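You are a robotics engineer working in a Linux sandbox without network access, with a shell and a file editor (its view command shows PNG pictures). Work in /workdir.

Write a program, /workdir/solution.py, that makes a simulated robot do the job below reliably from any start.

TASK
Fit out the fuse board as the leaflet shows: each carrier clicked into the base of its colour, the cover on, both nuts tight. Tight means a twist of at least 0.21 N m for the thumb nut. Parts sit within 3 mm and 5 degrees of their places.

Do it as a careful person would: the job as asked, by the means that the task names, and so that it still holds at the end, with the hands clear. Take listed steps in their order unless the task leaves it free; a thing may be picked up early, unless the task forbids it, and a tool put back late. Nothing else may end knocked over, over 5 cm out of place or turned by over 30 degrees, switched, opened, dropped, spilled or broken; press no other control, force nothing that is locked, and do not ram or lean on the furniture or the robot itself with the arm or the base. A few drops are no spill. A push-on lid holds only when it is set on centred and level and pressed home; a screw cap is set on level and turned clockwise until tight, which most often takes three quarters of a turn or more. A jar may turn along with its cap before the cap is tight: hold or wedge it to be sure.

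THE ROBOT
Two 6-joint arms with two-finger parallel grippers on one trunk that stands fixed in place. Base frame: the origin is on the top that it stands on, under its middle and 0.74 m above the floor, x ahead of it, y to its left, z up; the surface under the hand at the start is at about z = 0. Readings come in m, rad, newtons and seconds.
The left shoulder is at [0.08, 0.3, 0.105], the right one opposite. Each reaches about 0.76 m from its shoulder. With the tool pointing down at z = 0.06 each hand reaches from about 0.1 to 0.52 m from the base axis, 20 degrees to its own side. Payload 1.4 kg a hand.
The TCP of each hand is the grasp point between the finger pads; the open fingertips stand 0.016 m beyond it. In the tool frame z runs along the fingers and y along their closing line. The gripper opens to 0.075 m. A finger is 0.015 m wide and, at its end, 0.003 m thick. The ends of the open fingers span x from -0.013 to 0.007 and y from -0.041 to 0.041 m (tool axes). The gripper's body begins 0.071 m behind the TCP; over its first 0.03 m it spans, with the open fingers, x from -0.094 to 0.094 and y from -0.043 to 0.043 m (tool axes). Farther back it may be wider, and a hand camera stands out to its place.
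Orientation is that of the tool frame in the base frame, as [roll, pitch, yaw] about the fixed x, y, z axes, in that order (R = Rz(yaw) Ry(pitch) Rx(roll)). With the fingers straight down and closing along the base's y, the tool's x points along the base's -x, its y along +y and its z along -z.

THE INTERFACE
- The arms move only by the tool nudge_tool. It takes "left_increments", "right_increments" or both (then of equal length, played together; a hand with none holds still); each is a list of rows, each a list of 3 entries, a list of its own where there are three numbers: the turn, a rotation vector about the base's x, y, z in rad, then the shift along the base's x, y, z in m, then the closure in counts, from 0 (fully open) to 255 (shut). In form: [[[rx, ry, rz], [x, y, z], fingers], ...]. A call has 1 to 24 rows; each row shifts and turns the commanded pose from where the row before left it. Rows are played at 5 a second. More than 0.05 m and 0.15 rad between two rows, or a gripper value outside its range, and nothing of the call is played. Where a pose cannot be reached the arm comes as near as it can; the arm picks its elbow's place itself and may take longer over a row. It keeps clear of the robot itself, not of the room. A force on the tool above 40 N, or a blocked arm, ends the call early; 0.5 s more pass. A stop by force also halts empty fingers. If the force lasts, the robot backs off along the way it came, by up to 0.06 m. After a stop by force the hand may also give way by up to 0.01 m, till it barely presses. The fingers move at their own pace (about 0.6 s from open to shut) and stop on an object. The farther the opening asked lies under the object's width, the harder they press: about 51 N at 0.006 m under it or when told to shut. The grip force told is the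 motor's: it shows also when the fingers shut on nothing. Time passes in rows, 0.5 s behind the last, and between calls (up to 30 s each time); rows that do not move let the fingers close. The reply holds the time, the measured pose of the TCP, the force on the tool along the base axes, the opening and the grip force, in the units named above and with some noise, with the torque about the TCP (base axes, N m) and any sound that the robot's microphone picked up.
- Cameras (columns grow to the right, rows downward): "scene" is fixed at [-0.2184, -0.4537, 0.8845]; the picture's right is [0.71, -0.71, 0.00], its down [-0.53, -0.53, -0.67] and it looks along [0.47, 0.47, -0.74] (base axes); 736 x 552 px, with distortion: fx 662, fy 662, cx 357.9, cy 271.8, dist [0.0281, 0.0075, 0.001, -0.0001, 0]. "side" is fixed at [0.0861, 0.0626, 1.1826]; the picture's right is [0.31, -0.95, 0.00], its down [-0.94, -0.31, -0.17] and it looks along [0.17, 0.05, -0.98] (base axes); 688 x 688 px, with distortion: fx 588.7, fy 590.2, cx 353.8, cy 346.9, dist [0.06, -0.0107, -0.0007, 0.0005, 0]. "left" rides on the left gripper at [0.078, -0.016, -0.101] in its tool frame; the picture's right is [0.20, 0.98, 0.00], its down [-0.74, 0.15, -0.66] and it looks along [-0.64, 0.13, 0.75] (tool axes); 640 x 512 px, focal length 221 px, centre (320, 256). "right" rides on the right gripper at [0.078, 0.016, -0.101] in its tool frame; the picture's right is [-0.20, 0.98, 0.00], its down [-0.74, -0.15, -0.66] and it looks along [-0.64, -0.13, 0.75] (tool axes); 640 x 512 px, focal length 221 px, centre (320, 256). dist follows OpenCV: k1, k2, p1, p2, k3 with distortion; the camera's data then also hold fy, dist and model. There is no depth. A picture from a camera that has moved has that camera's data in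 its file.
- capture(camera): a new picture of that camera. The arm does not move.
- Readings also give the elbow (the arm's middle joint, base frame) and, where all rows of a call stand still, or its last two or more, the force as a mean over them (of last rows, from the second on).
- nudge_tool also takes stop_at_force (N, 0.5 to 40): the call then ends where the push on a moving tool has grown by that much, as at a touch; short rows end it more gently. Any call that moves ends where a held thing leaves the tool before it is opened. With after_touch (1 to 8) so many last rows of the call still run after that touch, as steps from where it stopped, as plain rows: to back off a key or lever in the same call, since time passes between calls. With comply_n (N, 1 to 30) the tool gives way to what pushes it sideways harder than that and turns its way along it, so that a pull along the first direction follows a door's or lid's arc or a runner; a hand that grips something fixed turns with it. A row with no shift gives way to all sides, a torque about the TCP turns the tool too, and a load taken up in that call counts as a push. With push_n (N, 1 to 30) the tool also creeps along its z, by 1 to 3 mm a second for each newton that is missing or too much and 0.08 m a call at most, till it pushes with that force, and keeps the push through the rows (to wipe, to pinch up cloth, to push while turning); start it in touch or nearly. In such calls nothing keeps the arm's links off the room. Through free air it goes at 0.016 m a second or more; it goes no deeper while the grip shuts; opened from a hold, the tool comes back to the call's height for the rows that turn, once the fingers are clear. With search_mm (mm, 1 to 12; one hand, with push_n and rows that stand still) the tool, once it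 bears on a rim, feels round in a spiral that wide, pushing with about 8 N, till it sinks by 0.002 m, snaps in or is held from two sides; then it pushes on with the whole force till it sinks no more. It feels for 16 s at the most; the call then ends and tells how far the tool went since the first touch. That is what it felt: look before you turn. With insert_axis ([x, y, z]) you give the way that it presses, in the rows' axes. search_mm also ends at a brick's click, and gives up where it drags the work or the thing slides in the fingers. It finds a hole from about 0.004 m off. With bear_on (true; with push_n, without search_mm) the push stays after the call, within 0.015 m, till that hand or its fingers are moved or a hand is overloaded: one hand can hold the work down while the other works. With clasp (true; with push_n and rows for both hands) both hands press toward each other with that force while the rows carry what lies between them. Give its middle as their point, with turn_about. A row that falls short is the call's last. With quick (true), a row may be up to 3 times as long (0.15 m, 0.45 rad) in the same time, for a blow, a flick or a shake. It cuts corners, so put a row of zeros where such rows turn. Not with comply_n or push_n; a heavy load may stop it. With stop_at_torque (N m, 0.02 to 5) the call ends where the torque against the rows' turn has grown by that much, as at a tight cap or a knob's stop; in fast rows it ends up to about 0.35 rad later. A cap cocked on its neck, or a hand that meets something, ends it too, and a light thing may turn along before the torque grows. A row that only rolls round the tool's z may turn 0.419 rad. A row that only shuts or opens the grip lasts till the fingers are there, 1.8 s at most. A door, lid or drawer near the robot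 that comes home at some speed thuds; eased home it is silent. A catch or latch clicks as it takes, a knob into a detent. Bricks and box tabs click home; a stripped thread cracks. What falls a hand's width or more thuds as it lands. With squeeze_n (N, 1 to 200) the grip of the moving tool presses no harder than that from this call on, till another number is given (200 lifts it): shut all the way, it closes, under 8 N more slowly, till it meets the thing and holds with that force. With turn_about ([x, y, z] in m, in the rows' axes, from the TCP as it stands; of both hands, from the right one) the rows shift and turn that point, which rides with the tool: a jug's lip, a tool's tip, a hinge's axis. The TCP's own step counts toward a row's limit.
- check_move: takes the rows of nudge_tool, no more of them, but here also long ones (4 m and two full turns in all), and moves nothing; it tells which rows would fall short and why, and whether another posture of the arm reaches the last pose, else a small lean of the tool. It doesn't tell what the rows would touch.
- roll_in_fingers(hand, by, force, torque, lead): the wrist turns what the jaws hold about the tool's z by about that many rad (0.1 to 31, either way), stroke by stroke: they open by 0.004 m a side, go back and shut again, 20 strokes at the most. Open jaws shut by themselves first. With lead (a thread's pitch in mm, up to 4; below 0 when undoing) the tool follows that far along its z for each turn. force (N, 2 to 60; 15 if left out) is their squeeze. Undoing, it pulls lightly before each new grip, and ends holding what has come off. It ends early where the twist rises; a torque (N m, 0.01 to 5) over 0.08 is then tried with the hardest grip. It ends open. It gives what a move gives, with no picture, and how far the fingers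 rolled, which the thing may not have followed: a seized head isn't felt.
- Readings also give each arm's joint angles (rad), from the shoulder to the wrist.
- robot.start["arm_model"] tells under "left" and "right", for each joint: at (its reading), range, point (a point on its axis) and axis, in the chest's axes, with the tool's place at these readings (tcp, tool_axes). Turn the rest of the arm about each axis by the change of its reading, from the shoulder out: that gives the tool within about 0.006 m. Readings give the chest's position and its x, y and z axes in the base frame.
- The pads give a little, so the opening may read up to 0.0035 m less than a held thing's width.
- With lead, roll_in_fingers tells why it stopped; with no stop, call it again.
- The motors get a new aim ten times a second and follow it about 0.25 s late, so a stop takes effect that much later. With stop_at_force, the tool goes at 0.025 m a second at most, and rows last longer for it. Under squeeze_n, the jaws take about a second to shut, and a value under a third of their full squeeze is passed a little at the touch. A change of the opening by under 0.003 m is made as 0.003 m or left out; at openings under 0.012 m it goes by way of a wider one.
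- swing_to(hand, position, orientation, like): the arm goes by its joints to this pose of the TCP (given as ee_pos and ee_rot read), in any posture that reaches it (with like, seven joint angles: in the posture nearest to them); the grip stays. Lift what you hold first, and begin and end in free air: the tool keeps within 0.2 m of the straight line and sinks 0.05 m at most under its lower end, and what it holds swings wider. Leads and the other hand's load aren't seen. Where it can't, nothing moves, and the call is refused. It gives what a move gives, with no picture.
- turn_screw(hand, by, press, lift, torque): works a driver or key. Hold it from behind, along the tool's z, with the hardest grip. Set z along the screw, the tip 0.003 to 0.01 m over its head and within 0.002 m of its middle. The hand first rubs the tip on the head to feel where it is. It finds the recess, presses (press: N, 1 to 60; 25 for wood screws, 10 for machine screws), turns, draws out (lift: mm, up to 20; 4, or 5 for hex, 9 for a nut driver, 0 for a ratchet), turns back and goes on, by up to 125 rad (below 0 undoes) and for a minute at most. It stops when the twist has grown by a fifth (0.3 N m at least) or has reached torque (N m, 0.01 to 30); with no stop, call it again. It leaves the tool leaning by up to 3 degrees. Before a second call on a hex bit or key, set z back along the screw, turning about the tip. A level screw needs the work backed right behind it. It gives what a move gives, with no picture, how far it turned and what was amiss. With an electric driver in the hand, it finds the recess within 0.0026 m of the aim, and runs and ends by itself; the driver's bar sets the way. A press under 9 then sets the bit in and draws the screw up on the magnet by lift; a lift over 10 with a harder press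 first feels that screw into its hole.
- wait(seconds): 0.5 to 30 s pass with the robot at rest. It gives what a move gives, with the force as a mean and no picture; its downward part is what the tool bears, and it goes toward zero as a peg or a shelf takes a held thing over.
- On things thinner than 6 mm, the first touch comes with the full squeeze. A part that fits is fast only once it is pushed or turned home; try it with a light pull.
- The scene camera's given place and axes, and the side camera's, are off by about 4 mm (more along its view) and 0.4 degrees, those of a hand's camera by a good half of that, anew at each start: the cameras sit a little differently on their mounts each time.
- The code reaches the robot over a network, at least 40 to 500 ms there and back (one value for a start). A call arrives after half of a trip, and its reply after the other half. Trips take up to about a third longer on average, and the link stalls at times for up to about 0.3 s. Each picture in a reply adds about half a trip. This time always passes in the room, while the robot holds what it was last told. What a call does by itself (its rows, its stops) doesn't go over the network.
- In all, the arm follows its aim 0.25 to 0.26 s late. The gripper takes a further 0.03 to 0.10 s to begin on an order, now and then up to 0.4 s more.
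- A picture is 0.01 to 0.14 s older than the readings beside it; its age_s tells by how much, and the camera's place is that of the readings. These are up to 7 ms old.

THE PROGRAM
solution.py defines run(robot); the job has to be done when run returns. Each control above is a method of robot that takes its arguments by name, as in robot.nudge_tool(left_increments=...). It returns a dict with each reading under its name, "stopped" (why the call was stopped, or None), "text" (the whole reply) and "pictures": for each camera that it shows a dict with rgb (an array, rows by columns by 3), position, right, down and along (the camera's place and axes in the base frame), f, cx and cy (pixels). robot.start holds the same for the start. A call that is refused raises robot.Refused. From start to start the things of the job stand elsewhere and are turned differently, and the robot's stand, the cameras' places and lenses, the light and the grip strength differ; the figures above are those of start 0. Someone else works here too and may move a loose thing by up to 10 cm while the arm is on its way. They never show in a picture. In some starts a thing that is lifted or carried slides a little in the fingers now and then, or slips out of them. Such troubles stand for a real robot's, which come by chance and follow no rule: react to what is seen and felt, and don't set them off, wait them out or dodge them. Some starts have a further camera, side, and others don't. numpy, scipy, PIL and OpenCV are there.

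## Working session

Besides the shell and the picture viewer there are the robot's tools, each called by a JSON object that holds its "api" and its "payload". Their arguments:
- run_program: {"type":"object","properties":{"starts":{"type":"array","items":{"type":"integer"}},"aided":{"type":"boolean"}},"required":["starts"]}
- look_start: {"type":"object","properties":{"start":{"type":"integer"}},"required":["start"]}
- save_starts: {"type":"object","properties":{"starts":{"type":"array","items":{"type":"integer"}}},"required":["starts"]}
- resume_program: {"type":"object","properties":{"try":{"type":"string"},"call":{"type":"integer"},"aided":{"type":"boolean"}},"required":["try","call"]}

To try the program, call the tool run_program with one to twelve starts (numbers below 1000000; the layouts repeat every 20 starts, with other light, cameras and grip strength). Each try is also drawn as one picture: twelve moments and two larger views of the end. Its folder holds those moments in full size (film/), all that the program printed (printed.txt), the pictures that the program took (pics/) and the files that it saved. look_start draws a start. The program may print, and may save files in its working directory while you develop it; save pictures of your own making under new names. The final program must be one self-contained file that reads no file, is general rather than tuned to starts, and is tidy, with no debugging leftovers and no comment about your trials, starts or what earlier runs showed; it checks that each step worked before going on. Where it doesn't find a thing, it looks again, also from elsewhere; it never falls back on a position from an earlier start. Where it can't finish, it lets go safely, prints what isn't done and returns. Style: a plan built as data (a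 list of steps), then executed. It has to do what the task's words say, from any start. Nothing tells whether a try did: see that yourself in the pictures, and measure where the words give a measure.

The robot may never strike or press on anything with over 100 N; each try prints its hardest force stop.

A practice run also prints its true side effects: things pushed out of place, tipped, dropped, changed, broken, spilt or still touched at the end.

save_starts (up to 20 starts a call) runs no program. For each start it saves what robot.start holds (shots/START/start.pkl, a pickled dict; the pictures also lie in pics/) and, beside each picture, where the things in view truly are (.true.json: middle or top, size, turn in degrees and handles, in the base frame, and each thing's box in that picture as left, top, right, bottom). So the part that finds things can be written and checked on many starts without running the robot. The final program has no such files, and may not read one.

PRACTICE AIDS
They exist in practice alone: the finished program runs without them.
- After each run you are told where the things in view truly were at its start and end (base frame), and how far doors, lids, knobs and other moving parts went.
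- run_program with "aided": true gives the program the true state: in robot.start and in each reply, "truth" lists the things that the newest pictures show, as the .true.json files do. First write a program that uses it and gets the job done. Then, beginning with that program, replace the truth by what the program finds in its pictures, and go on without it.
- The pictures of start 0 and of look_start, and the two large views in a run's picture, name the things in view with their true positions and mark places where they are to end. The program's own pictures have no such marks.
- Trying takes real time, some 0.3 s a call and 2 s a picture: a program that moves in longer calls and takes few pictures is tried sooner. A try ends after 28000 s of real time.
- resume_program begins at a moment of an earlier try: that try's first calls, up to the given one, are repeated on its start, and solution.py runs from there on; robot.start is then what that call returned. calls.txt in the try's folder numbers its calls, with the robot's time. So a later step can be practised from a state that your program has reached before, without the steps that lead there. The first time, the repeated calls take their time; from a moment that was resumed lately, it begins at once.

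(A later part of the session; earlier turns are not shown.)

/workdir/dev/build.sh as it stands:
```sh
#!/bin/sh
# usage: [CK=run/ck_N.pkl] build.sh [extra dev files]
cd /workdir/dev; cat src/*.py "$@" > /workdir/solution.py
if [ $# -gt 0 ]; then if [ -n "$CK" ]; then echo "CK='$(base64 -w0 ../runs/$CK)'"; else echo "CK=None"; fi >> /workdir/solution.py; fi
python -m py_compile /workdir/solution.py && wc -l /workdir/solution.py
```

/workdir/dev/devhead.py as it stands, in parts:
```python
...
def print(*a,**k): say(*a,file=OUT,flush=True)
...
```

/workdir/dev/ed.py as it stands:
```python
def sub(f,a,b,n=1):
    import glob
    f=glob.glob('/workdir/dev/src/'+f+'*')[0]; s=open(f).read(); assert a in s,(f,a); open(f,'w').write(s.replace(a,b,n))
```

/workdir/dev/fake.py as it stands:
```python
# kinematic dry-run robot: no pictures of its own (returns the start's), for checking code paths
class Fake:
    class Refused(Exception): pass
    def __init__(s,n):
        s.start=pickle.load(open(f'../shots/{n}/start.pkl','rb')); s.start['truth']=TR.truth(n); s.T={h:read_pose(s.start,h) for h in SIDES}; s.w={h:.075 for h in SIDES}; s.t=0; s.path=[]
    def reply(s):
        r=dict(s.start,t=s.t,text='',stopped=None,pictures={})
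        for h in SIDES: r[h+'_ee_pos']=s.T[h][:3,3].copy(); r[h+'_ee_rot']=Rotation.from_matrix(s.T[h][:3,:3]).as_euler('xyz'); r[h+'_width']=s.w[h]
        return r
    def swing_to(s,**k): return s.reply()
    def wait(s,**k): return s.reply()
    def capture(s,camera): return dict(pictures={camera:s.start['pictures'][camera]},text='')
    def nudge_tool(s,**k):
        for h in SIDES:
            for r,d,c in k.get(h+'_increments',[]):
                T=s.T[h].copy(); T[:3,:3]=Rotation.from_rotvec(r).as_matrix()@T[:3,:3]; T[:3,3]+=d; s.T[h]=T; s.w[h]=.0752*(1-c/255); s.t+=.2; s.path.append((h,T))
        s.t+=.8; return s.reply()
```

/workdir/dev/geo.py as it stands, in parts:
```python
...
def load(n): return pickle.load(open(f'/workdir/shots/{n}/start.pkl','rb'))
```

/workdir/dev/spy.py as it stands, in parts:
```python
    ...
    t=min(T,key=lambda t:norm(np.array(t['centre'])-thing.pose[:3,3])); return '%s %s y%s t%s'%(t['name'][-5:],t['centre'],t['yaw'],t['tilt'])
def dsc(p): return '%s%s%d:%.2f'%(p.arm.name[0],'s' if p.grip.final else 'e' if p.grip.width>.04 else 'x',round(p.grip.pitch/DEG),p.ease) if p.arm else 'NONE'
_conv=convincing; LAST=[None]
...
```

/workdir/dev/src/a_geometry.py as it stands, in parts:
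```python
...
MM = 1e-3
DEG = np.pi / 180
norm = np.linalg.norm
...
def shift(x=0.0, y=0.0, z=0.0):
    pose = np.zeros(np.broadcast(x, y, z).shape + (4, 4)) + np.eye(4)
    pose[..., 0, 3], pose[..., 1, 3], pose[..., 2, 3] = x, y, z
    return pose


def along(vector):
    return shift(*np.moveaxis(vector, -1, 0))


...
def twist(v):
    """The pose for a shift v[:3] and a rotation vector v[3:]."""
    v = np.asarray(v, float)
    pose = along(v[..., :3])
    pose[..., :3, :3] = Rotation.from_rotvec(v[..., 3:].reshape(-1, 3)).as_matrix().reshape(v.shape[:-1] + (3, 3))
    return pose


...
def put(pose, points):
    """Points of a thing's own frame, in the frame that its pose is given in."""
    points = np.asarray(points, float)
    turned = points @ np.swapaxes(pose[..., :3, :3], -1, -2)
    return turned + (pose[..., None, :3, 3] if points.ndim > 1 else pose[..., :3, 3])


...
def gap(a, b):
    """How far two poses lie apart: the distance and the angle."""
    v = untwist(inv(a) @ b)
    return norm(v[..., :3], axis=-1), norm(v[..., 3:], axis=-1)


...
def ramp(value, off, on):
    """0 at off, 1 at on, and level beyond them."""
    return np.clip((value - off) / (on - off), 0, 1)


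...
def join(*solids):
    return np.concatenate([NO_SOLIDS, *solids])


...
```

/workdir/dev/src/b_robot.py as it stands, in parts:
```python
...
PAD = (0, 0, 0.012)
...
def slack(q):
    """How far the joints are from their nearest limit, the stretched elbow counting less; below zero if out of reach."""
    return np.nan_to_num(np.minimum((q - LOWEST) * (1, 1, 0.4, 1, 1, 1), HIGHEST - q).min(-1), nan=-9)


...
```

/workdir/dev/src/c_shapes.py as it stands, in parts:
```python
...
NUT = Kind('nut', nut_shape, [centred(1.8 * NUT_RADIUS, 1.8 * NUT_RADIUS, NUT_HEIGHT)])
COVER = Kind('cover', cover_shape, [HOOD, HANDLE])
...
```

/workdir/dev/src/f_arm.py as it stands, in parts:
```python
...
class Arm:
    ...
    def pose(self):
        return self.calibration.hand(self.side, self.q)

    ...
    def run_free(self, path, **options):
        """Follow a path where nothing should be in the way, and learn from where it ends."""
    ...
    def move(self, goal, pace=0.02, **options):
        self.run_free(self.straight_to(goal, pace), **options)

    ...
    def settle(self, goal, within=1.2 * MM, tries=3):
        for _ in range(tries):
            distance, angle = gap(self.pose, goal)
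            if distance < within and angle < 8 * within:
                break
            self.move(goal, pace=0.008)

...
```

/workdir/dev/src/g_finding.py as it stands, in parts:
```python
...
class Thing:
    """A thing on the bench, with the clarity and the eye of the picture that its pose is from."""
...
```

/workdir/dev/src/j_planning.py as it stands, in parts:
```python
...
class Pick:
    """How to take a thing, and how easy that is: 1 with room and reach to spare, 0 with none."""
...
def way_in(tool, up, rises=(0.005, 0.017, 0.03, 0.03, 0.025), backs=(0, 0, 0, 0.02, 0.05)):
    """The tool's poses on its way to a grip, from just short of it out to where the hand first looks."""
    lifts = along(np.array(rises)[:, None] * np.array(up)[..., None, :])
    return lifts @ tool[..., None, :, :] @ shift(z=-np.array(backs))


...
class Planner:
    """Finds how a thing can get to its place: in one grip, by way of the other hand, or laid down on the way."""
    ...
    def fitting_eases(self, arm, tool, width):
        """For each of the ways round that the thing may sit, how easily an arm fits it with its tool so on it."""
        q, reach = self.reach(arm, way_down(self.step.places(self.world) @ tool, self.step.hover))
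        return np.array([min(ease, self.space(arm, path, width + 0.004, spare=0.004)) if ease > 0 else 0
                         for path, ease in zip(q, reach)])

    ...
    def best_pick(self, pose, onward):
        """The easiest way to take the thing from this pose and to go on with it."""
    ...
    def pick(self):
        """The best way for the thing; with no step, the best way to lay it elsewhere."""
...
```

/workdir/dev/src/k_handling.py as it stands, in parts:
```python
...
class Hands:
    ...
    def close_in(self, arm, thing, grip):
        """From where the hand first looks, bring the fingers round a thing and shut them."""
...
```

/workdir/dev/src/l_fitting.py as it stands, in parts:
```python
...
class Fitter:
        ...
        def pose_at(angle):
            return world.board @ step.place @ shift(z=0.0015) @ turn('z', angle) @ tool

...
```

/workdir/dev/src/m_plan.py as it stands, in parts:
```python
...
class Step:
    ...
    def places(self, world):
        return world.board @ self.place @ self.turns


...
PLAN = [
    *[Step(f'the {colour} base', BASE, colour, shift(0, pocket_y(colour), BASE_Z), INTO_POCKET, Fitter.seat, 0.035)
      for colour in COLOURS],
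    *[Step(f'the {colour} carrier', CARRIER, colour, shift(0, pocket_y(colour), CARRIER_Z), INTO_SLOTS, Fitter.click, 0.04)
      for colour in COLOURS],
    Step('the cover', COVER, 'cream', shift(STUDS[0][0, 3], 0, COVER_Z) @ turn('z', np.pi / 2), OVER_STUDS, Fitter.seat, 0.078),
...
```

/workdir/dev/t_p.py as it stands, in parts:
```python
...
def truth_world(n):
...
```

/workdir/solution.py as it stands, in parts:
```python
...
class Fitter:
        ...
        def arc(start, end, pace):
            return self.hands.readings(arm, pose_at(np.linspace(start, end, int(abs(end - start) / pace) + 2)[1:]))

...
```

```bash
cd /workdir/dev && python - <<'EOF'
from ed import sub
sub('j_','''        return self.face[:3, 2]

''','''        return self.face[:3, 2]

    def leaning(self, angle):
        """The tool's pose if it comes leaning to one side; the thing lines up as the fingers shut."""
        pad, rise = put(self.tool, PAD), self.width / 2 * abs(angle)
        return along(pad + rise * self.up) @ twist(np.r_[0, 0, 0, angle * self.face[:3, 0]]) @ along(-pad) @ self.tool

''')
sub('j_','''    grip: Grip = None
    opening: float = None
''','''    grip: Grip = None
    lean: float = None
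    opening: float = None
''')
sub('j_','''        grips, offers = [grip for grip in self.grips if pose[2, :3] @ grip.up > 0.6], []
        paths = pose @ way_in(np.array([grip.tool for grip in grips]), [grip.up for grip in grips])
        for arm in self.world.arms:
            for grip, path, q, reach in zip(grips, paths, *self.reach(arm, paths)):
                tried = sum(who is arm and np.less(gap(tool, path[0]), (0.04, 0.25)).all() for who, tool in self.mishaps)
                liking = 0.5 ** tried * (1 - 0.2 * abs(grip.pitch - 15 * DEG)) * ramp(grip.depth, 0.005, 0.012)
                offers.append((reach, liking, arm, grip, q))
        best = Pick(0)
        for reach, liking, arm, grip, q in sorted(offers, key=lambda offer: -offer[0] * offer[1]):
''','''        ways, offers = [(grip, lean) for grip in self.grips if pose[2, :3] @ grip.up > 0.6 for lean in leans], []
        paths = pose @ way_in(np.array([grip.leaning(lean) for grip, lean in ways]), [grip.up for grip, _ in ways])
        for arm in self.world.arms:
            for (grip, lean), path, q, reach in zip(ways, paths, *self.reach(arm, paths)):
                tried = sum(who is arm and np.less(gap(tool, path[0]), (0.04, 0.25)).all() for who, tool in self.mishaps)
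                liking = (0.5 ** tried * (1 - 0.2 * abs(grip.pitch - 15 * DEG) - 2 * abs(lean))
                          * ramp(grip.depth, 0.005, 0.012))
                offers.append((reach, liking, arm, grip, lean, q))
        best = Pick(0)
        for reach, liking, arm, grip, lean, q in sorted(offers, key=lambda offer: -offer[0] * offer[1]):
''')
sub('j_',"best = Pick(liking * min(reach, space, rest), arm, grip, opening)","best = Pick(liking * min(reach, space, rest), arm, grip, lean, opening)")
sub('j_',"    def best_pick(self, pose, onward):","    def best_pick(self, pose, onward, leans=(0,)):")
sub('j_',"other = self.best_pick(self.thing.pose, self.laying)","other = self.best_pick(self.thing.pose, self.laying, (0,) if self.thing.kind is COVER else (0, -10 * DEG, 10 * DEG))")
sub('k_','''        way = way_in(grip.tool, grip.up)
''','''        way = way_in(grip.leaning(pick.lean), grip.up)
''')
sub('k_',"            self.close_in(arm, thing, grip)\n            arm.lift","            self.close_in(arm, thing, grip, pick.lean)\n            arm.lift")
sub('k_','''    def close_in(self, arm, thing, grip):
        """From where the hand first looks, bring the fingers round a thing and shut them."""
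        arm.move(thing.pose @ along(0.028 * grip.up) @ grip.tool, pace=0.012)
''','''    def close_in(self, arm, thing, grip, lean=0):
        """From where the hand first looks, bring the fingers round a thing and shut them."""
        tool = grip.leaning(lean)
        arm.move(thing.pose @ along(0.028 * grip.up) @ tool, pace=0.012)
''')
sub('k_',"start, goal = thing.pose @ along(0.024 * grip.up) @ grip.tool, thing.pose @ grip.tool","start, goal = thing.pose @ along(0.024 * grip.up) @ tool, thing.pose @ tool")
sub('g_',"found.append((laid.support + 0.5 * laid.colour, replace(thing, pose=laid.pose)))","resting = shift(z=pose[2, 3] - laid.pose[2, 3]) @ laid.pose\n                    found.append((laid.support + 0.5 * laid.colour, replace(thing, pose=resting)))")
sub('i_',"                     - 0.08 * norm(q - arm.q, axis=1))","                     - 0.08 * norm(q - arm.q, axis=1) + 0.5 * ramp(slack(q), 0, 0.3))")
EOF
sed -i "s/def dsc(p): return '%s%s%d:%.2f'%(p.arm.name\[0\],/def dsc(p): return '%s%s%d:%.2f'%(p.arm.name[0]+'L'*bool(p.lean),/" t_p.py spy.py
cat > x8.py <<'EOF'
exec(open('t_p.py').read())
for n in (8,9,10,6,17,15,3,5):
  W=truth_world(n); W.things=[t for t in W.things if t.kind is COVER]; W.things[0].pose=PLAN[12].places(W)[0]
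  for st in PLAN[15:]:
    nut=Thing(NUT,'brass',st.places(W)[0]); P=Planner(W,nut,st); out=[]
    for arm,grip in itertools.product(W.arms,P.grips):
        if grip.face[0,0]==1 and grip.pitch>0:
            e=P.fitting_eases(arm,grip.tool,grip.width+.01)
            l=[np.min([np.roll(e,k) for k in range(-c,c+1)],0).max() for c in (2,3,4)]
            if l[0]>.3: out.append('%s%d:%s'%(arm.name[0],round(grip.pitch/DEG),'/'.join('%.0f'%(10*x) for x in l)))
    print(n,nut.pose[:2,3].round(2),' '.join(out))
EOF
python x8.py; python t_p.py 13 16
```

```text
8 [0.53 0.23] l24:10/5/0 l30:10/10/0 l36:10/10/5 l42:10/10/9 l48:10/10/10 l54:10/10/10 l60:10/10/10
8 [ 0.53 -0.03] l42:4/0/0 l48:10/0/0 l54:10/3/0 l60:10/0/0 r36:9/0/0 r42:10/9/0 r48:10/10/0 r54:10/10/7 r60:10/10/10
9 [0.53 0.18] l24:10/6/0 l30:10/10/2 l36:10/10/9 l42:10/10/10 l48:10/10/10 l54:10/10/10 l60:10/10/10
9 [ 0.53 -0.08] l54:8/0/0 l60:10/0/0 r30:6/0/0 r36:10/7/0 r42:10/10/0 r48:10/10/3 r54:10/10/8 r60:10/10/10
10 [0.53 0.13] l24:4/0/0 l30:10/7/0 l36:10/10/0 l42:10/10/6 l48:10/10/10 l54:10/10/10 l60:10/10/10
10 [ 0.53 -0.13] r24:4/0/0 r30:10/7/0 r36:10/10/0 r42:10/10/6 r48:10/10/10 r54:10/10/10 r60:10/10/10
6 [0.53 0.08] l30:6/0/0 l36:10/7/0 l42:10/10/0 l48:10/10/3 l54:10/10/8 l60:10/10/10 r54:8/0/0 r60:10/0/0
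6 [ 0.53 -0.18] r24:10/6/0 r30:10/10/2 r36:10/10/9 r42:10/10/10 r48:10/10/10 r54:10/10/10 r60:10/10/10
17 [ 0.53 -0.02] l42:8/0/0 l48:10/4/0 l54:10/10/0 l60:10/10/0 r36:7/0/0 r42:10/7/0 r48:10/10/0 r54:10/4/0 r60:10/9/0
17 [ 0.53 -0.28] r18:5/0/0 r24:10/9/0 r30:10/10/6 r36:10/10/10 r42:10/10/10 r48:10/10/10 r54:10/10/4 r60:10/10/5
15 [ 0.53 -0.12] l54:4/0/0 l60:10/0/0 r30:10/4/0 r36:10/10/0 r42:10/10/1 r48:10/10/8 r54:10/10/3 r60:10/10/0
15 [ 0.53 -0.38] r24:10/6/0 r30:10/10/1 r36:10/10/6 r42:10/10/10 r48:10/10/7 r54:10/10/4 r60:10/10/4
3 [0.48 0.03] l24:6/0/0 l30:10/8/0 l36:10/10/3 l42:10/10/9 l48:10/10/10 l54:10/10/10 l60:10/10/10 r36:8/0/0 r42:10/6/0 r48:10/10/0 r54:10/3/0 r60:10/0/0
3 [ 0.48 -0.23] r12:5/3/0 r18:10/9/4 r24:10/10/7 r30:10/10/10 r36:10/10/10 r42:10/10/10 r48:10/10/10 r54:10/10/10 r60:10/10/10
5 [0.43 0.13] l12:8/6/4 l18:10/10/7 l24:10/10/10 l30:10/10/10 l36:10/10/10 l42:10/10/10 l48:10/10/10 l54:10/10/10 l60:10/10/10 r42:7/0/0 r48:10/0/0 r54:10/0/0 r60:10/0/0
5 [ 0.43 -0.13] l42:7/0/0 l48:10/0/0 l54:10/0/0 l60:10/0/0 r12:8/6/4 r18:10/10/7 r24:10/10/10 r30:10/10/10 r36:10/10/10 r42:10/10/10 r48:10/10/10 r54:10/10/10 r60:10/10/10
13 94s le12:0.86>30@41,-2,14[0/1] re6:0.73>36@29,-7,7[0/1] re12:0.79_le-6:0.86>18@36,3,14[0/1] re12:0.78_le12:0.92>18@41,-2,14[0/1] rLx12:0.51_le18:0.87>18@40,7,12[0/1] re12:0.78_le36:0.86>18@36,2,13[0/1] rs48:0.76_rs30:0.86 rs36:0.80 rs18:0.97 ?? ??
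16 89s re6:0.79>36@40,-10,11[0/1] re12:0.66>36@40,-10,11[0/1] re12:0.77_le30:0.77>36@39,-4,13[0/1] rLx12:0.51_le12:0.86>30@24,-4,9[0/2] re12:0.79_le12:0.86>30@24,-4,9[0/2] re12:0.79_le12:0.91>24@24,-4,9[0/2] rs48:0.40 rs12:0.86_ls30:0.86 rs24:0.93 ?? ??
```

```bash
cd /workdir/dev && python - <<'EOF'
from ed import sub
sub('l_',"merit = min(least.max(), 0.5) * count + 0.1 * least.max() - abs(grip.pitch - 24 * DEG)","merit = least.max() * (count + 3) / 7 - 0.8 * abs(grip.pitch - 24 * DEG)")
sub('l_','''            arm.run_free(arc(angle, sweep, 8 * DEG))
''','''            arm.run_free(arc(angle, sweep, 8 * DEG))
            arm.settle(pose_at(sweep), 2.5 * MM, 2)
''')
EOF
cat > drops.py <<'EOF'
import pickle,glob,numpy as np,sys
for f in sorted(glob.glob('../runs/0*/log.pkl')):
    if f.split('/')[2]<sys.argv[1]: continue
    log=[l for l in pickle.load(open(f,'rb')) if 'refused' not in l[2]]
    for i,(n,k,r) in enumerate(log):
        if r.get('stopped') and 'left the tool' in r['stopped']:
            h='left' if 'left_increments' in k else 'right'; inc=k[h+'_increments']; p=[l[2] for l in log[:i] if 'left_width' in l[2]][-1]
            print(f.split('/')[2],i,'t%.0f'%r['t'],h,'w%.0f'%(p[h+'_width']*1e3),r['stopped'][:22],'of',len(inc),'from',np.round(p[h+'_ee_pos'],2),'at',np.round(r[h+'_ee_pos'],2),'goal',np.round(np.array(p[h+'_ee_pos'])+np.sum([x[1] for x in inc],0),2),[a for a in k if 'incr' not in a],'thud' in r['text'])
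EOF
python drops.py 020; ls ../runs | cut -c1-3 | uniq -c | tail -17 | tr '\n' ' '
```

```text
034_start201 136 t286 left w21 stopped in row 5 (left of 5 from [0.24 0.06 0.03] at [0.24 0.06 0.06] goal [0.24 0.05 0.07] [] False
034_start201 571 t1059 right w23 stopped in row 4 (righ of 7 from [0.29 0.07 0.07] at [0.29 0.07 0.05] goal [0.28 0.07 0.02] ['stop_at_force'] False
034_start205 100 t214 left w21 stopped in row 5 (left of 5 from [0.11 0.02 0.04] at [0.11 0.02 0.07] goal [0.11 0.01 0.08] [] False
034_start205 575 t1068 left w60 stopped in row 5 (left of 6 from [0.27 0.43 0.11] at [0.27 0.42 0.23] goal [0.26 0.41 0.24] [] False
035_start209 116 t299 left w28 stopped in row 2 (left of 2 from [0.53 0.19 0.13] at [0.54 0.18 0.12] goal [0.53 0.19 0.13] ['push_n', 'search_mm', 'insert_axis'] False
036_start231 640 t1262 left w29 stopped in row 8 (left of 14 from [0.27 0.01 0.05] at [0.42 0.04 0.12] goal [0.51 0.14 0.16] [] False
      1 020       1 021       1 022       1 023       1 024       1 025       1 026       1 027       1 028       1 029       1 030       1 031       1 032       3 033      10 034      10 035      10 036 
```

```bash
cd /workdir/dev && ./build.sh devhead.py spy.py s2.py
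```

```text
2376 /workdir/solution.py
```

{"api": "run_program", "payload": {"starts": [240,242,245,246,247,248,250,253,255,256], "aided": true}}

```text
start 240: the program ran to its end; ended at 1919 s after 908 calls; force stops 0; side effects: none; picture: runs/037_start240/film.png
truly, at the start (base frame, m): fuse base middle [0.328, 0.2, 0.012], turned -174.0 degrees; fuse base middle [0.317, 0.031, 0.012], turned 106.0 degrees; fuse base middle [0.258, 0.14, 0.012], turned 115.0 degrees; fuse base middle [0.465, 0.286, 0.012], turned 13.0 degrees; fuse base middle [0.227, 0.194, 0.012], turned 94.0 degrees; fuse base middle [0.263, 0.279, 0.012], turned 80.0 degrees; fuse cover middle [0.346, 0.507, 0.032], turned 164.0 degrees; fuse carrier middle [0.189, -0.115, 0.011], turned 2.0 degrees; fuse carrier middle [0.313, -0.052, 0.011], turned -38.0 degrees; fuse carrier middle [0.225, -0.043, 0.011], turned 3.0 degrees; fuse carrier middle [0.184, 0.104, 0.011], turned 55.0 degrees; fuse carrier middle [0.354, -0.403, 0.011], turned 87.0 degrees; fuse carrier middle [0.139, -0.042, 0.011], turned -41.0 degrees; thumb nut middle [0.191, -0.318, 0.008], turned 20.0 degrees; thumb nut middle [0.121, -0.183, 0.008], turned 101.0 degrees; carrier holder middle [0.375, -0.235, 0.01], turned -90.0 degrees
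truly, at the end (base frame, m): fuse base middle [0.483, 0.147, 0.044], turned -90.0 degrees; fuse base middle [0.483, 0.109, 0.044], turned 90.0 degrees; fuse base middle [0.483, 0.07, 0.044], turned 90.0 degrees; fuse base middle [0.483, 0.03, 0.044], turned 90.0 degrees; fuse base middle [0.483, -0.008, 0.044], turned 90.0 degrees; fuse base middle [0.483, -0.047, 0.044], turned 90.0 degrees; fuse cover middle [0.483, 0.05, 0.075], turned 90.0 degrees; fuse carrier middle [0.483, 0.147, 0.062], turned -90.0 degrees; fuse carrier middle [0.483, 0.109, 0.062], turned -90.0 degrees; fuse carrier middle [0.483, 0.07, 0.062], turned -90.0 degrees; fuse carrier middle [0.483, 0.03, 0.062], turned 90.0 degrees; fuse carrier middle [0.483, -0.008, 0.062], turned -90.0 degrees; fuse carrier middle [0.482, -0.047, 0.062], turned -90.0 degrees; thumb nut middle [0.483, -0.082, 0.096], turned 3.0 degrees; thumb nut middle [0.483, 0.182, 0.096], turned 114.0 degrees; carrier holder middle [0.375, -0.235, 0.01], turned -90.0 degrees
left []

start 242: the program ran to its end; ended at 10502 s after 4407 calls; force stops 1, the hardest at 40 N; side effects: none; picture: runs/037_start242/film.png
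truly, at the start (base frame, m): fuse base middle [0.277, -0.061, 0.012], turned -12.0 degrees; fuse base middle [0.304, 0.41, 0.012], turned -81.0 degrees; fuse base middle [0.18, 0.158, 0.012], turned -61.0 degrees; fuse base middle [0.25, 0.0, 0.012], turned -86.0 degrees; fuse base middle [0.363, 0.174, 0.012], turned -121.0 degrees; fuse base middle [0.098, 0.013, 0.012], turned -43.0 degrees; fuse cover middle [0.305, 0.279, 0.032], turned -3.0 degrees; fuse carrier middle [0.234, -0.141, 0.011], turned 68.0 degrees; fuse carrier middle [0.268, -0.535, 0.011], turned -5.0 degrees; fuse carrier middle [0.348, -0.527, 0.011], turned -85.0 degrees; fuse carrier middle [0.164, -0.078, 0.011], turned -35.0 degrees; fuse carrier middle [0.173, -0.276, 0.011], turned -157.0 degrees; fuse carrier middle [0.193, -0.467, 0.011], turned -53.0 degrees; thumb nut middle [0.203, -0.211, 0.008], turned -160.0 degrees; thumb nut middle [0.357, -0.461, 0.008], turned -178.0 degrees; carrier holder middle [0.325, -0.335, 0.01], turned -90.0 degrees
truly, at the end (base frame, m): fuse base middle [0.433, 0.047, 0.044], turned -90.0 degrees; fuse base middle [0.433, 0.009, 0.044], turned -90.0 degrees; fuse base middle [0.082, 0.166, 0.012], turned -57.0 degrees; fuse base middle [0.433, -0.069, 0.044], turned -90.0 degrees; fuse base middle [0.202, -0.009, 0.012], turned -127.0 degrees; fuse base middle [0.433, -0.147, 0.044], turned 90.0 degrees; fuse cover middle [0.433, -0.05, 0.075], turned -90.0 degrees; fuse carrier middle [0.433, 0.047, 0.062], turned 90.0 degrees; fuse carrier middle [0.433, 0.009, 0.062], turned -91.0 degrees; fuse carrier middle [0.348, -0.527, 0.011], turned -85.0 degrees; fuse carrier middle [0.433, -0.069, 0.062], turned 90.0 degrees; fuse carrier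 middle [0.164, 0.01, 0.011], turned -33.0 degrees; fuse carrier middle [0.433, -0.147, 0.062], turned 90.0 degrees; thumb nut middle [0.433, -0.182, 0.096], turned 179.0 degrees; thumb nut middle [0.433, 0.082, 0.096], turned -155.0 degrees; carrier holder middle [0.325, -0.335, 0.01], turned -90.0 degrees
left ['the yellow base', 'the black base', 'the yellow carrier', 'the black carrier']

start 245: the program ran to its end; ended at 1871 s after 905 calls; force stops 1, the hardest at 40 N; side effects: none; picture: runs/037_start245/film.png
truly, at the start (base frame, m): fuse base middle [0.198, 0.159, 0.012], turned 173.0 degrees; fuse base middle [0.121, 0.034, 0.012], turned 171.0 degrees; fuse base middle [0.134, 0.133, 0.012], turned 69.0 degrees; fuse base middle [0.185, 0.044, 0.012], turned -130.0 degrees; fuse base middle [0.268, 0.347, 0.012], turned -85.0 degrees; fuse base middle [0.273, 0.066, 0.012], turned 105.0 degrees; fuse cover middle [0.277, 0.429, 0.032], turned -176.0 degrees; fuse carrier middle [0.391, -0.19, 0.015], turned -92.0 degrees; fuse carrier middle [0.258, -0.472, 0.011], turned -166.0 degrees; fuse carrier middle [0.411, -0.425, 0.011], turned 11.0 degrees; fuse carrier middle [0.208, -0.163, 0.011], turned 150.0 degrees; fuse carrier middle [0.256, -0.09, 0.011], turned -19.0 degrees; fuse carrier middle [0.173, -0.045, 0.011], turned 65.0 degrees; thumb nut middle [0.179, -0.229, 0.008], turned 24.0 degrees; thumb nut middle [0.219, -0.411, 0.008], turned -85.0 degrees; carrier holder middle [0.325, -0.285, 0.01], turned -90.0 degrees
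truly, at the end (base frame, m): fuse base middle [0.433, 0.098, 0.044], turned -90.0 degrees; fuse base middle [0.433, 0.058, 0.044], turned -90.0 degrees; fuse base middle [0.433, 0.02, 0.044], turned 90.0 degrees; fuse base middle [0.433, -0.019, 0.044], turned -90.0 degrees; fuse base middle [0.433, -0.058, 0.044], turned 90.0 degrees; fuse base middle [0.433, -0.097, 0.044], turned 90.0 degrees; fuse cover middle [0.434, 0.0, 0.075], turned 90.0 degrees; fuse carrier middle [0.433, 0.098, 0.062], turned 90.0 degrees; fuse carrier middle [0.433, 0.059, 0.062], turned -90.0 degrees; fuse carrier middle [0.433, 0.02, 0.062], turned -90.0 degrees; fuse carrier middle [0.433, -0.019, 0.062], turned 90.0 degrees; fuse carrier middle [0.433, -0.058, 0.062], turned -90.0 degrees; fuse carrier middle [0.433, -0.097, 0.062], turned 90.0 degrees; thumb nut middle [0.433, -0.132, 0.096], turned -98.0 degrees; thumb nut middle [0.433, 0.132, 0.096], turned -101.0 degrees; carrier holder middle [0.325, -0.285, 0.01], turned -90.0 degrees
left []

start 246: the program ran to its end; ended at 2095 s after 1008 calls; force stops 0; side effects: none; picture: runs/037_start246/film.png
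truly, at the start (base frame, m): fuse base middle [0.335, 0.061, 0.012], turned -172.0 degrees; fuse base middle [0.399, 0.428, 0.012], turned 78.0 degrees; fuse base middle [0.539, 0.189, 0.012], turned 133.0 degrees; fuse base middle [0.373, 0.213, 0.012], turned 25.0 degrees; fuse base middle [0.255, -0.019, 0.012], turned -137.0 degrees; fuse base middle [0.345, -0.026, 0.012], turned 72.0 degrees; fuse cover middle [0.395, 0.32, 0.032], turned 0.0 degrees; fuse carrier middle [0.214, -0.375, 0.011], turned -4.0 degrees; fuse carrier middle [0.472, -0.53, 0.011], turned -96.0 degrees; fuse carrier middle [0.292, -0.453, 0.011], turned -19.0 degrees; fuse carrier middle [0.28, -0.535, 0.011], turned -119.0 degrees; fuse carrier middle [0.265, -0.199, 0.011], turned -79.0 degrees; fuse carrier middle [0.549, -0.247, 0.014], turned -96.0 degrees; thumb nut middle [0.531, -0.394, 0.008], turned 89.0 degrees; thumb nut middle [0.293, -0.305, 0.008], turned -30.0 degrees; carrier holder middle [0.425, -0.335, 0.01], turned -90.0 degrees
truly, at the end (base frame, m): fuse base middle [0.533, 0.047, 0.044], turned -90.0 degrees; fuse base middle [0.533, 0.009, 0.044], turned 90.0 degrees; fuse base middle [0.533, -0.031, 0.044], turned -90.0 degrees; fuse base middle [0.533, -0.07, 0.044], turned -90.0 degrees; fuse base middle [0.533, -0.109, 0.044], turned -90.0 degrees; fuse base middle [0.533, -0.147, 0.044], turned 90.0 degrees; fuse cover middle [0.533, -0.049, 0.075], turned 90.0 degrees; fuse carrier middle [0.533, 0.047, 0.062], turned -91.0 degrees; fuse carrier middle [0.533, 0.009, 0.062], turned -90.0 degrees; fuse carrier middle [0.533, -0.031, 0.062], turned -89.0 degrees; fuse carrier middle [0.533, -0.07, 0.062], turned 90.0 degrees; fuse carrier middle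 [0.533, -0.109, 0.062], turned 90.0 degrees; fuse carrier middle [0.533, -0.147, 0.062], turned 90.0 degrees; thumb nut middle [0.533, -0.182, 0.096], turned 61.0 degrees; thumb nut middle [0.533, 0.082, 0.096], turned 156.0 degrees; carrier holder middle [0.425, -0.335, 0.01], turned -90.0 degrees
left []

start 247: the program ran to its end; ended at 2606 s after 1187 calls; force stops 0; side effects: none; picture: runs/037_start247/film.png
truly, at the start (base frame, m): fuse base middle [0.354, 0.238, 0.012], turned -119.0 degrees; fuse base middle [0.339, -0.01, 0.012], turned 103.0 degrees; fuse base middle [0.559, 0.16, 0.012], turned -30.0 degrees; fuse base middle [0.192, -0.054, 0.012], turned 112.0 degrees; fuse base middle [0.368, 0.099, 0.012], turned -146.0 degrees; fuse base middle [0.125, 0.174, 0.012], turned 92.0 degrees; fuse cover middle [0.47, 0.304, 0.032], turned -87.0 degrees; fuse carrier middle [0.378, -0.076, 0.011], turned -7.0 degrees; fuse carrier middle [0.259, -0.213, 0.011], turned -79.0 degrees; fuse carrier middle [0.563, -0.269, 0.011], turned -53.0 degrees; fuse carrier middle [0.45, -0.289, 0.026], turned -21.0 degrees; fuse carrier middle [0.207, -0.351, 0.011], turned -43.0 degrees; fuse carrier middle [0.527, -0.402, 0.011], turned 16.0 degrees; thumb nut middle [0.368, -0.475, 0.008], turned -77.0 degrees; thumb nut middle [0.298, -0.373, 0.008], turned -3.0 degrees; carrier holder middle [0.41, -0.353, 0.01], turned -86.0 degrees
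truly, at the end (base frame, m): fuse base middle [0.533, 0.047, 0.044], turned -90.0 degrees; fuse base middle [0.533, 0.009, 0.044], turned 90.0 degrees; fuse base middle [0.533, -0.031, 0.044], turned -90.0 degrees; fuse base middle [0.533, -0.07, 0.044], turned 90.0 degrees; fuse base middle [0.533, -0.109, 0.044], turned 90.0 degrees; fuse base middle [0.533, -0.147, 0.044], turned -90.0 degrees; fuse cover middle [0.534, -0.051, 0.075], turned -90.0 degrees; fuse carrier middle [0.533, 0.047, 0.062], turned -91.0 degrees; fuse carrier middle [0.533, 0.009, 0.062], turned -90.0 degrees; fuse carrier middle [0.533, -0.031, 0.062], turned 90.0 degrees; fuse carrier middle [0.533, -0.07, 0.062], turned -89.0 degrees; fuse carrier middle [0.532, -0.109, 0.062], turned -90.0 degrees; fuse carrier middle [0.533, -0.148, 0.062], turned -90.0 degrees; thumb nut middle [0.533, 0.082, 0.096], turned -2.0 degrees; thumb nut middle [0.533, -0.182, 0.096], turned -20.0 degrees; carrier holder middle [0.41, -0.353, 0.01], turned -86.0 degrees
left []

start 248: the program ran to its end; ended at 1999 s after 925 calls; force stops 1, the hardest at 40 N; side effects: none; picture: runs/037_start248/film.png
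truly, at the start (base frame, m): fuse base middle [0.401, 0.379, 0.012], turned 154.0 degrees; fuse base middle [0.178, 0.271, 0.012], turned -49.0 degrees; fuse base middle [0.342, 0.121, 0.012], turned 8.0 degrees; fuse base middle [0.504, 0.343, 0.012], turned 3.0 degrees; fuse base middle [0.339, 0.285, 0.012], turned -169.0 degrees; fuse base middle [0.29, 0.197, 0.012], turned 64.0 degrees; fuse cover middle [0.36, 0.542, 0.032], turned -36.0 degrees; fuse carrier middle [0.22, -0.159, 0.011], turned 47.0 degrees; fuse carrier middle [0.308, -0.207, 0.011], turned -20.0 degrees; fuse carrier middle [0.317, 0.037, 0.011], turned -32.0 degrees; fuse carrier middle [0.526, -0.3, 0.011], turned -116.0 degrees; fuse carrier middle [0.191, 0.053, 0.011], turned 148.0 degrees; fuse carrier middle [0.529, -0.172, 0.011], turned -20.0 degrees; thumb nut middle [0.462, -0.322, 0.008], turned -75.0 degrees; thumb nut middle [0.334, -0.031, 0.008], turned 115.0 degrees; carrier holder middle [0.425, -0.185, 0.01], turned -90.0 degrees
truly, at the end (base frame, m): fuse base middle [0.533, 0.198, 0.044], turned 90.0 degrees; fuse base middle [0.533, 0.159, 0.044], turned -90.0 degrees; fuse base middle [0.533, 0.119, 0.044], turned 90.0 degrees; fuse base middle [0.533, 0.081, 0.044], turned -89.0 degrees; fuse base middle [0.533, 0.041, 0.044], turned -89.0 degrees; fuse base middle [0.534, 0.003, 0.044], turned 90.0 degrees; fuse cover middle [0.534, 0.1, 0.075], turned -90.0 degrees; fuse carrier middle [0.533, 0.197, 0.062], turned -90.0 degrees; fuse carrier middle [0.533, 0.159, 0.062], turned -90.0 degrees; fuse carrier middle [0.533, 0.119, 0.062], turned -90.0 degrees; fuse carrier middle [0.533, 0.081, 0.062], turned -90.0 degrees; fuse carrier middle [0.533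, 0.041, 0.062], turned -90.0 degrees; fuse carrier middle [0.533, 0.003, 0.062], turned -90.0 degrees; thumb nut middle [0.533, 0.232, 0.096], turned 80.0 degrees; thumb nut middle [0.533, -0.032, 0.096], turned 110.0 degrees; carrier holder middle [0.425, -0.185, 0.01], turned -90.0 degrees
left []

start 250: the program ran to its end; ended at 6622 s after 2663 calls; force stops 0; side effects: none; picture: runs/037_start250/film.png
truly, at the start (base frame, m): fuse base middle [0.435, 0.27, 0.012], turned 151.0 degrees; fuse base middle [0.379, 0.194, 0.012], turned 30.0 degrees; fuse base middle [0.386, 0.497, 0.012], turned 72.0 degrees; fuse base middle [0.287, 0.185, 0.012], turned 161.0 degrees; fuse base middle [0.182, 0.262, 0.012], turned 112.0 degrees; fuse base middle [0.363, 0.055, 0.012], turned -42.0 degrees; fuse cover middle [0.397, 0.369, 0.032], turned -1.0 degrees; fuse carrier middle [0.508, -0.458, 0.011], turned -169.0 degrees; fuse carrier middle [0.532, -0.379, 0.011], turned -140.0 degrees; fuse carrier middle [0.35, -0.177, 0.011], turned -68.0 degrees; fuse carrier middle [0.338, -0.388, 0.011], turned 76.0 degrees; fuse carrier middle [0.274, 0.087, 0.011], turned 48.0 degrees; fuse carrier middle [0.232, -0.219, 0.011], turned -46.0 degrees; thumb nut middle [0.641, -0.227, 0.008], turned 170.0 degrees; thumb nut middle [0.403, -0.501, 0.008], turned -157.0 degrees; carrier holder middle [0.425, -0.285, 0.01], turned -90.0 degrees
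truly, at the end (base frame, m): fuse base middle [0.533, 0.097, 0.044], turned 90.0 degrees; fuse base middle [0.533, 0.059, 0.044], turned 90.0 degrees; fuse base middle [0.533, 0.02, 0.044], turned 90.0 degrees; fuse base middle [0.533, -0.02, 0.044], turned 90.0 degrees; fuse base middle [0.533, -0.059, 0.044], turned -90.0 degrees; fuse base middle [0.533, -0.098, 0.044], turned -90.0 degrees; fuse cover middle [0.533, 0.001, 0.075], turned -90.0 degrees; fuse carrier middle [0.533, 0.097, 0.062], turned -90.0 degrees; fuse carrier middle [0.533, 0.059, 0.062], turned -90.0 degrees; fuse carrier middle [0.533, 0.02, 0.062], turned -91.0 degrees; fuse carrier middle [0.532, -0.02, 0.062], turned -89.0 degrees; fuse carrier middle [0.532, -0.059, 0.062], turned -90.0 degrees; fuse carrier middle [0.532, -0.098, 0.062], turned 91.0 degrees; thumb nut middle [0.533, -0.132, 0.096], turned 148.0 degrees; thumb nut middle [0.533, 0.132, 0.096], turned 172.0 degrees; carrier holder middle [0.425, -0.285, 0.01], turned -90.0 degrees
left []

start 253: the program ran to its end; ended at 2128 s after 1011 calls; force stops 1, the hardest at 40 N; side effects: none; picture: runs/037_start253/film.png
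truly, at the start (base frame, m): fuse base middle [0.297, -0.052, 0.012], turned 80.0 degrees; fuse base middle [0.237, 0.361, 0.012], turned -103.0 degrees; fuse base middle [0.4, 0.154, 0.012], turned -111.0 degrees; fuse base middle [0.518, 0.111, 0.012], turned 112.0 degrees; fuse base middle [0.2, 0.023, 0.012], turned -171.0 degrees; fuse base middle [0.489, 0.17, 0.012], turned -108.0 degrees; fuse cover middle [0.315, 0.266, 0.032], turned -4.0 degrees; fuse carrier middle [0.211, -0.107, 0.011], turned 53.0 degrees; fuse carrier middle [0.444, -0.311, 0.011], turned 107.0 degrees; fuse carrier middle [0.246, -0.58, 0.011], turned 55.0 degrees; fuse carrier middle [0.259, -0.332, 0.011], turned -15.0 degrees; fuse carrier middle [0.539, -0.329, 0.011], turned -25.0 degrees; fuse carrier middle [0.317, -0.592, 0.011], turned -93.0 degrees; thumb nut middle [0.218, -0.441, 0.008], turned -162.0 degrees; thumb nut middle [0.308, -0.254, 0.008], turned -78.0 degrees; carrier holder middle [0.411, -0.403, 0.01], turned -91.0 degrees
truly, at the end (base frame, m): fuse base middle [0.483, -0.003, 0.044], turned 90.0 degrees; fuse base middle [0.483, -0.041, 0.044], turned 90.0 degrees; fuse base middle [0.483, -0.081, 0.044], turned -90.0 degrees; fuse base middle [0.483, -0.12, 0.044], turned -90.0 degrees; fuse base middle [0.483, -0.159, 0.044], turned 90.0 degrees; fuse base middle [0.483, -0.197, 0.044], turned -90.0 degrees; fuse cover middle [0.483, -0.099, 0.075], turned 90.0 degrees; fuse carrier middle [0.483, -0.002, 0.062], turned -90.0 degrees; fuse carrier middle [0.483, -0.041, 0.062], turned -91.0 degrees; fuse carrier middle [0.483, -0.081, 0.062], turned 91.0 degrees; fuse carrier middle [0.483, -0.12, 0.062], turned 90.0 degrees; fuse carrier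 middle [0.483, -0.159, 0.062], turned 90.0 degrees; fuse carrier middle [0.483, -0.197, 0.062], turned 90.0 degrees; thumb nut middle [0.503, -0.216, 0.096], turned 174.0 degrees; thumb nut middle [0.483, 0.032, 0.096], turned -97.0 degrees; carrier holder middle [0.411, -0.403, 0.01], turned -91.0 degrees
left ['tightening the right nut']

start 255: the program ran to its end; ended at 2300 s after 958 calls; force stops 0; side effects: none; picture: runs/037_start255/film.png
truly, at the start (base frame, m): fuse base middle [0.412, 0.02, 0.012], turned -23.0 degrees; fuse base middle [0.355, -0.124, 0.012], turned -121.0 degrees; fuse base middle [0.379, -0.069, 0.012], turned 96.0 degrees; fuse base middle [0.269, -0.195, 0.012], turned 50.0 degrees; fuse base middle [0.297, -0.069, 0.012], turned 177.0 degrees; fuse base middle [0.443, 0.087, 0.012], turned -103.0 degrees; fuse cover middle [0.207, 0.112, 0.032], turned 171.0 degrees; fuse carrier middle [0.53, -0.513, 0.011], turned -6.0 degrees; fuse carrier middle [0.285, -0.26, 0.011], turned -178.0 degrees; fuse carrier middle [0.323, -0.42, 0.011], turned -11.0 degrees; fuse carrier middle [0.509, -0.666, 0.011], turned -12.0 degrees; fuse carrier middle [0.355, -0.216, 0.011], turned -26.0 degrees; fuse carrier middle [0.249, -0.363, 0.011], turned -174.0 degrees; thumb nut middle [0.365, -0.643, 0.008], turned 9.0 degrees; thumb nut middle [0.388, -0.366, 0.008], turned -26.0 degrees; carrier holder middle [0.425, -0.535, 0.01], turned -90.0 degrees
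truly, at the end (base frame, m): fuse base middle [0.533, -0.153, 0.044], turned -90.0 degrees; fuse base middle [0.533, -0.192, 0.044], turned -90.0 degrees; fuse base middle [0.533, -0.231, 0.044], turned 90.0 degrees; fuse base middle [0.533, -0.27, 0.044], turned 90.0 degrees; fuse base middle [0.533, -0.309, 0.044], turned 90.0 degrees; fuse base middle [0.533, -0.347, 0.044], turned 90.0 degrees; fuse cover middle [0.534, -0.251, 0.075], turned 90.0 degrees; fuse carrier middle [0.533, -0.153, 0.062], turned 90.0 degrees; fuse carrier middle [0.533, -0.192, 0.062], turned 90.0 degrees; fuse carrier middle [0.533, -0.231, 0.062], turned 90.0 degrees; fuse carrier middle [0.533, -0.27, 0.062], turned 90.0 degrees; fuse carrier middle [0.532, -0.309, 0.062], turned 90.0 degrees; fuse carrier middle [0.533, -0.347, 0.062], turned 90.0 degrees; thumb nut middle [0.533, -0.382, 0.096], turned 65.0 degrees; thumb nut middle [0.533, -0.118, 0.096], turned -49.0 degrees; carrier holder middle [0.425, -0.535, 0.01], turned -90.0 degrees
left []

start 256: the program ran to its end; ended at 2384 s after 1021 calls; force stops 0; side effects: none; picture: runs/037_start256/film.png
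truly, at the start (base frame, m): fuse base middle [0.378, -0.021, 0.012], turned -82.0 degrees; fuse base middle [0.381, 0.047, 0.012], turned 70.0 degrees; fuse base middle [0.319, 0.301, 0.012], turned 96.0 degrees; fuse base middle [0.326, 0.111, 0.012], turned -43.0 degrees; fuse base middle [0.284, 0.039, 0.012], turned -77.0 degrees; fuse base middle [0.243, -0.08, 0.012], turned -47.0 degrees; fuse cover middle [0.397, 0.219, 0.032], turned -3.0 degrees; fuse carrier middle [0.339, -0.097, 0.011], turned 166.0 degrees; fuse carrier middle [0.291, -0.169, 0.011], turned 173.0 degrees; fuse carrier middle [0.253, -0.265, 0.011], turned 27.0 degrees; fuse carrier middle [0.554, -0.283, 0.011], turned 32.0 degrees; fuse carrier middle [0.383, -0.436, 0.011], turned 94.0 degrees; fuse carrier middle [0.365, -0.212, 0.011], turned -169.0 degrees; thumb nut middle [0.455, -0.517, 0.008], turned -70.0 degrees; thumb nut middle [0.323, -0.454, 0.008], turned 162.0 degrees; carrier holder middle [0.425, -0.335, 0.01], turned -90.0 degrees
truly, at the end (base frame, m): fuse base middle [0.533, 0.047, 0.044], turned -90.0 degrees; fuse base middle [0.533, 0.009, 0.044], turned 90.0 degrees; fuse base middle [0.533, -0.031, 0.044], turned -90.0 degrees; fuse base middle [0.533, -0.07, 0.044], turned -90.0 degrees; fuse base middle [0.533, -0.109, 0.044], turned -90.0 degrees; fuse base middle [0.533, -0.147, 0.044], turned -90.0 degrees; fuse cover middle [0.534, -0.05, 0.075], turned -90.0 degrees; fuse carrier middle [0.533, 0.048, 0.062], turned -91.0 degrees; fuse carrier middle [0.533, 0.009, 0.062], turned -91.0 degrees; fuse carrier middle [0.533, -0.031, 0.062], turned -90.0 degrees; fuse carrier middle [0.533, -0.07, 0.062], turned 90.0 degrees; fuse carrier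 middle [0.533, -0.109, 0.062], turned 90.0 degrees; fuse carrier middle [0.533, -0.147, 0.062], turned 90.0 degrees; thumb nut middle [0.533, -0.182, 0.096], turned 52.0 degrees; thumb nut middle [0.533, 0.082, 0.096], turned -20.0 degrees; carrier holder middle [0.425, -0.335, 0.01], turned -90.0 degrees
left []
```

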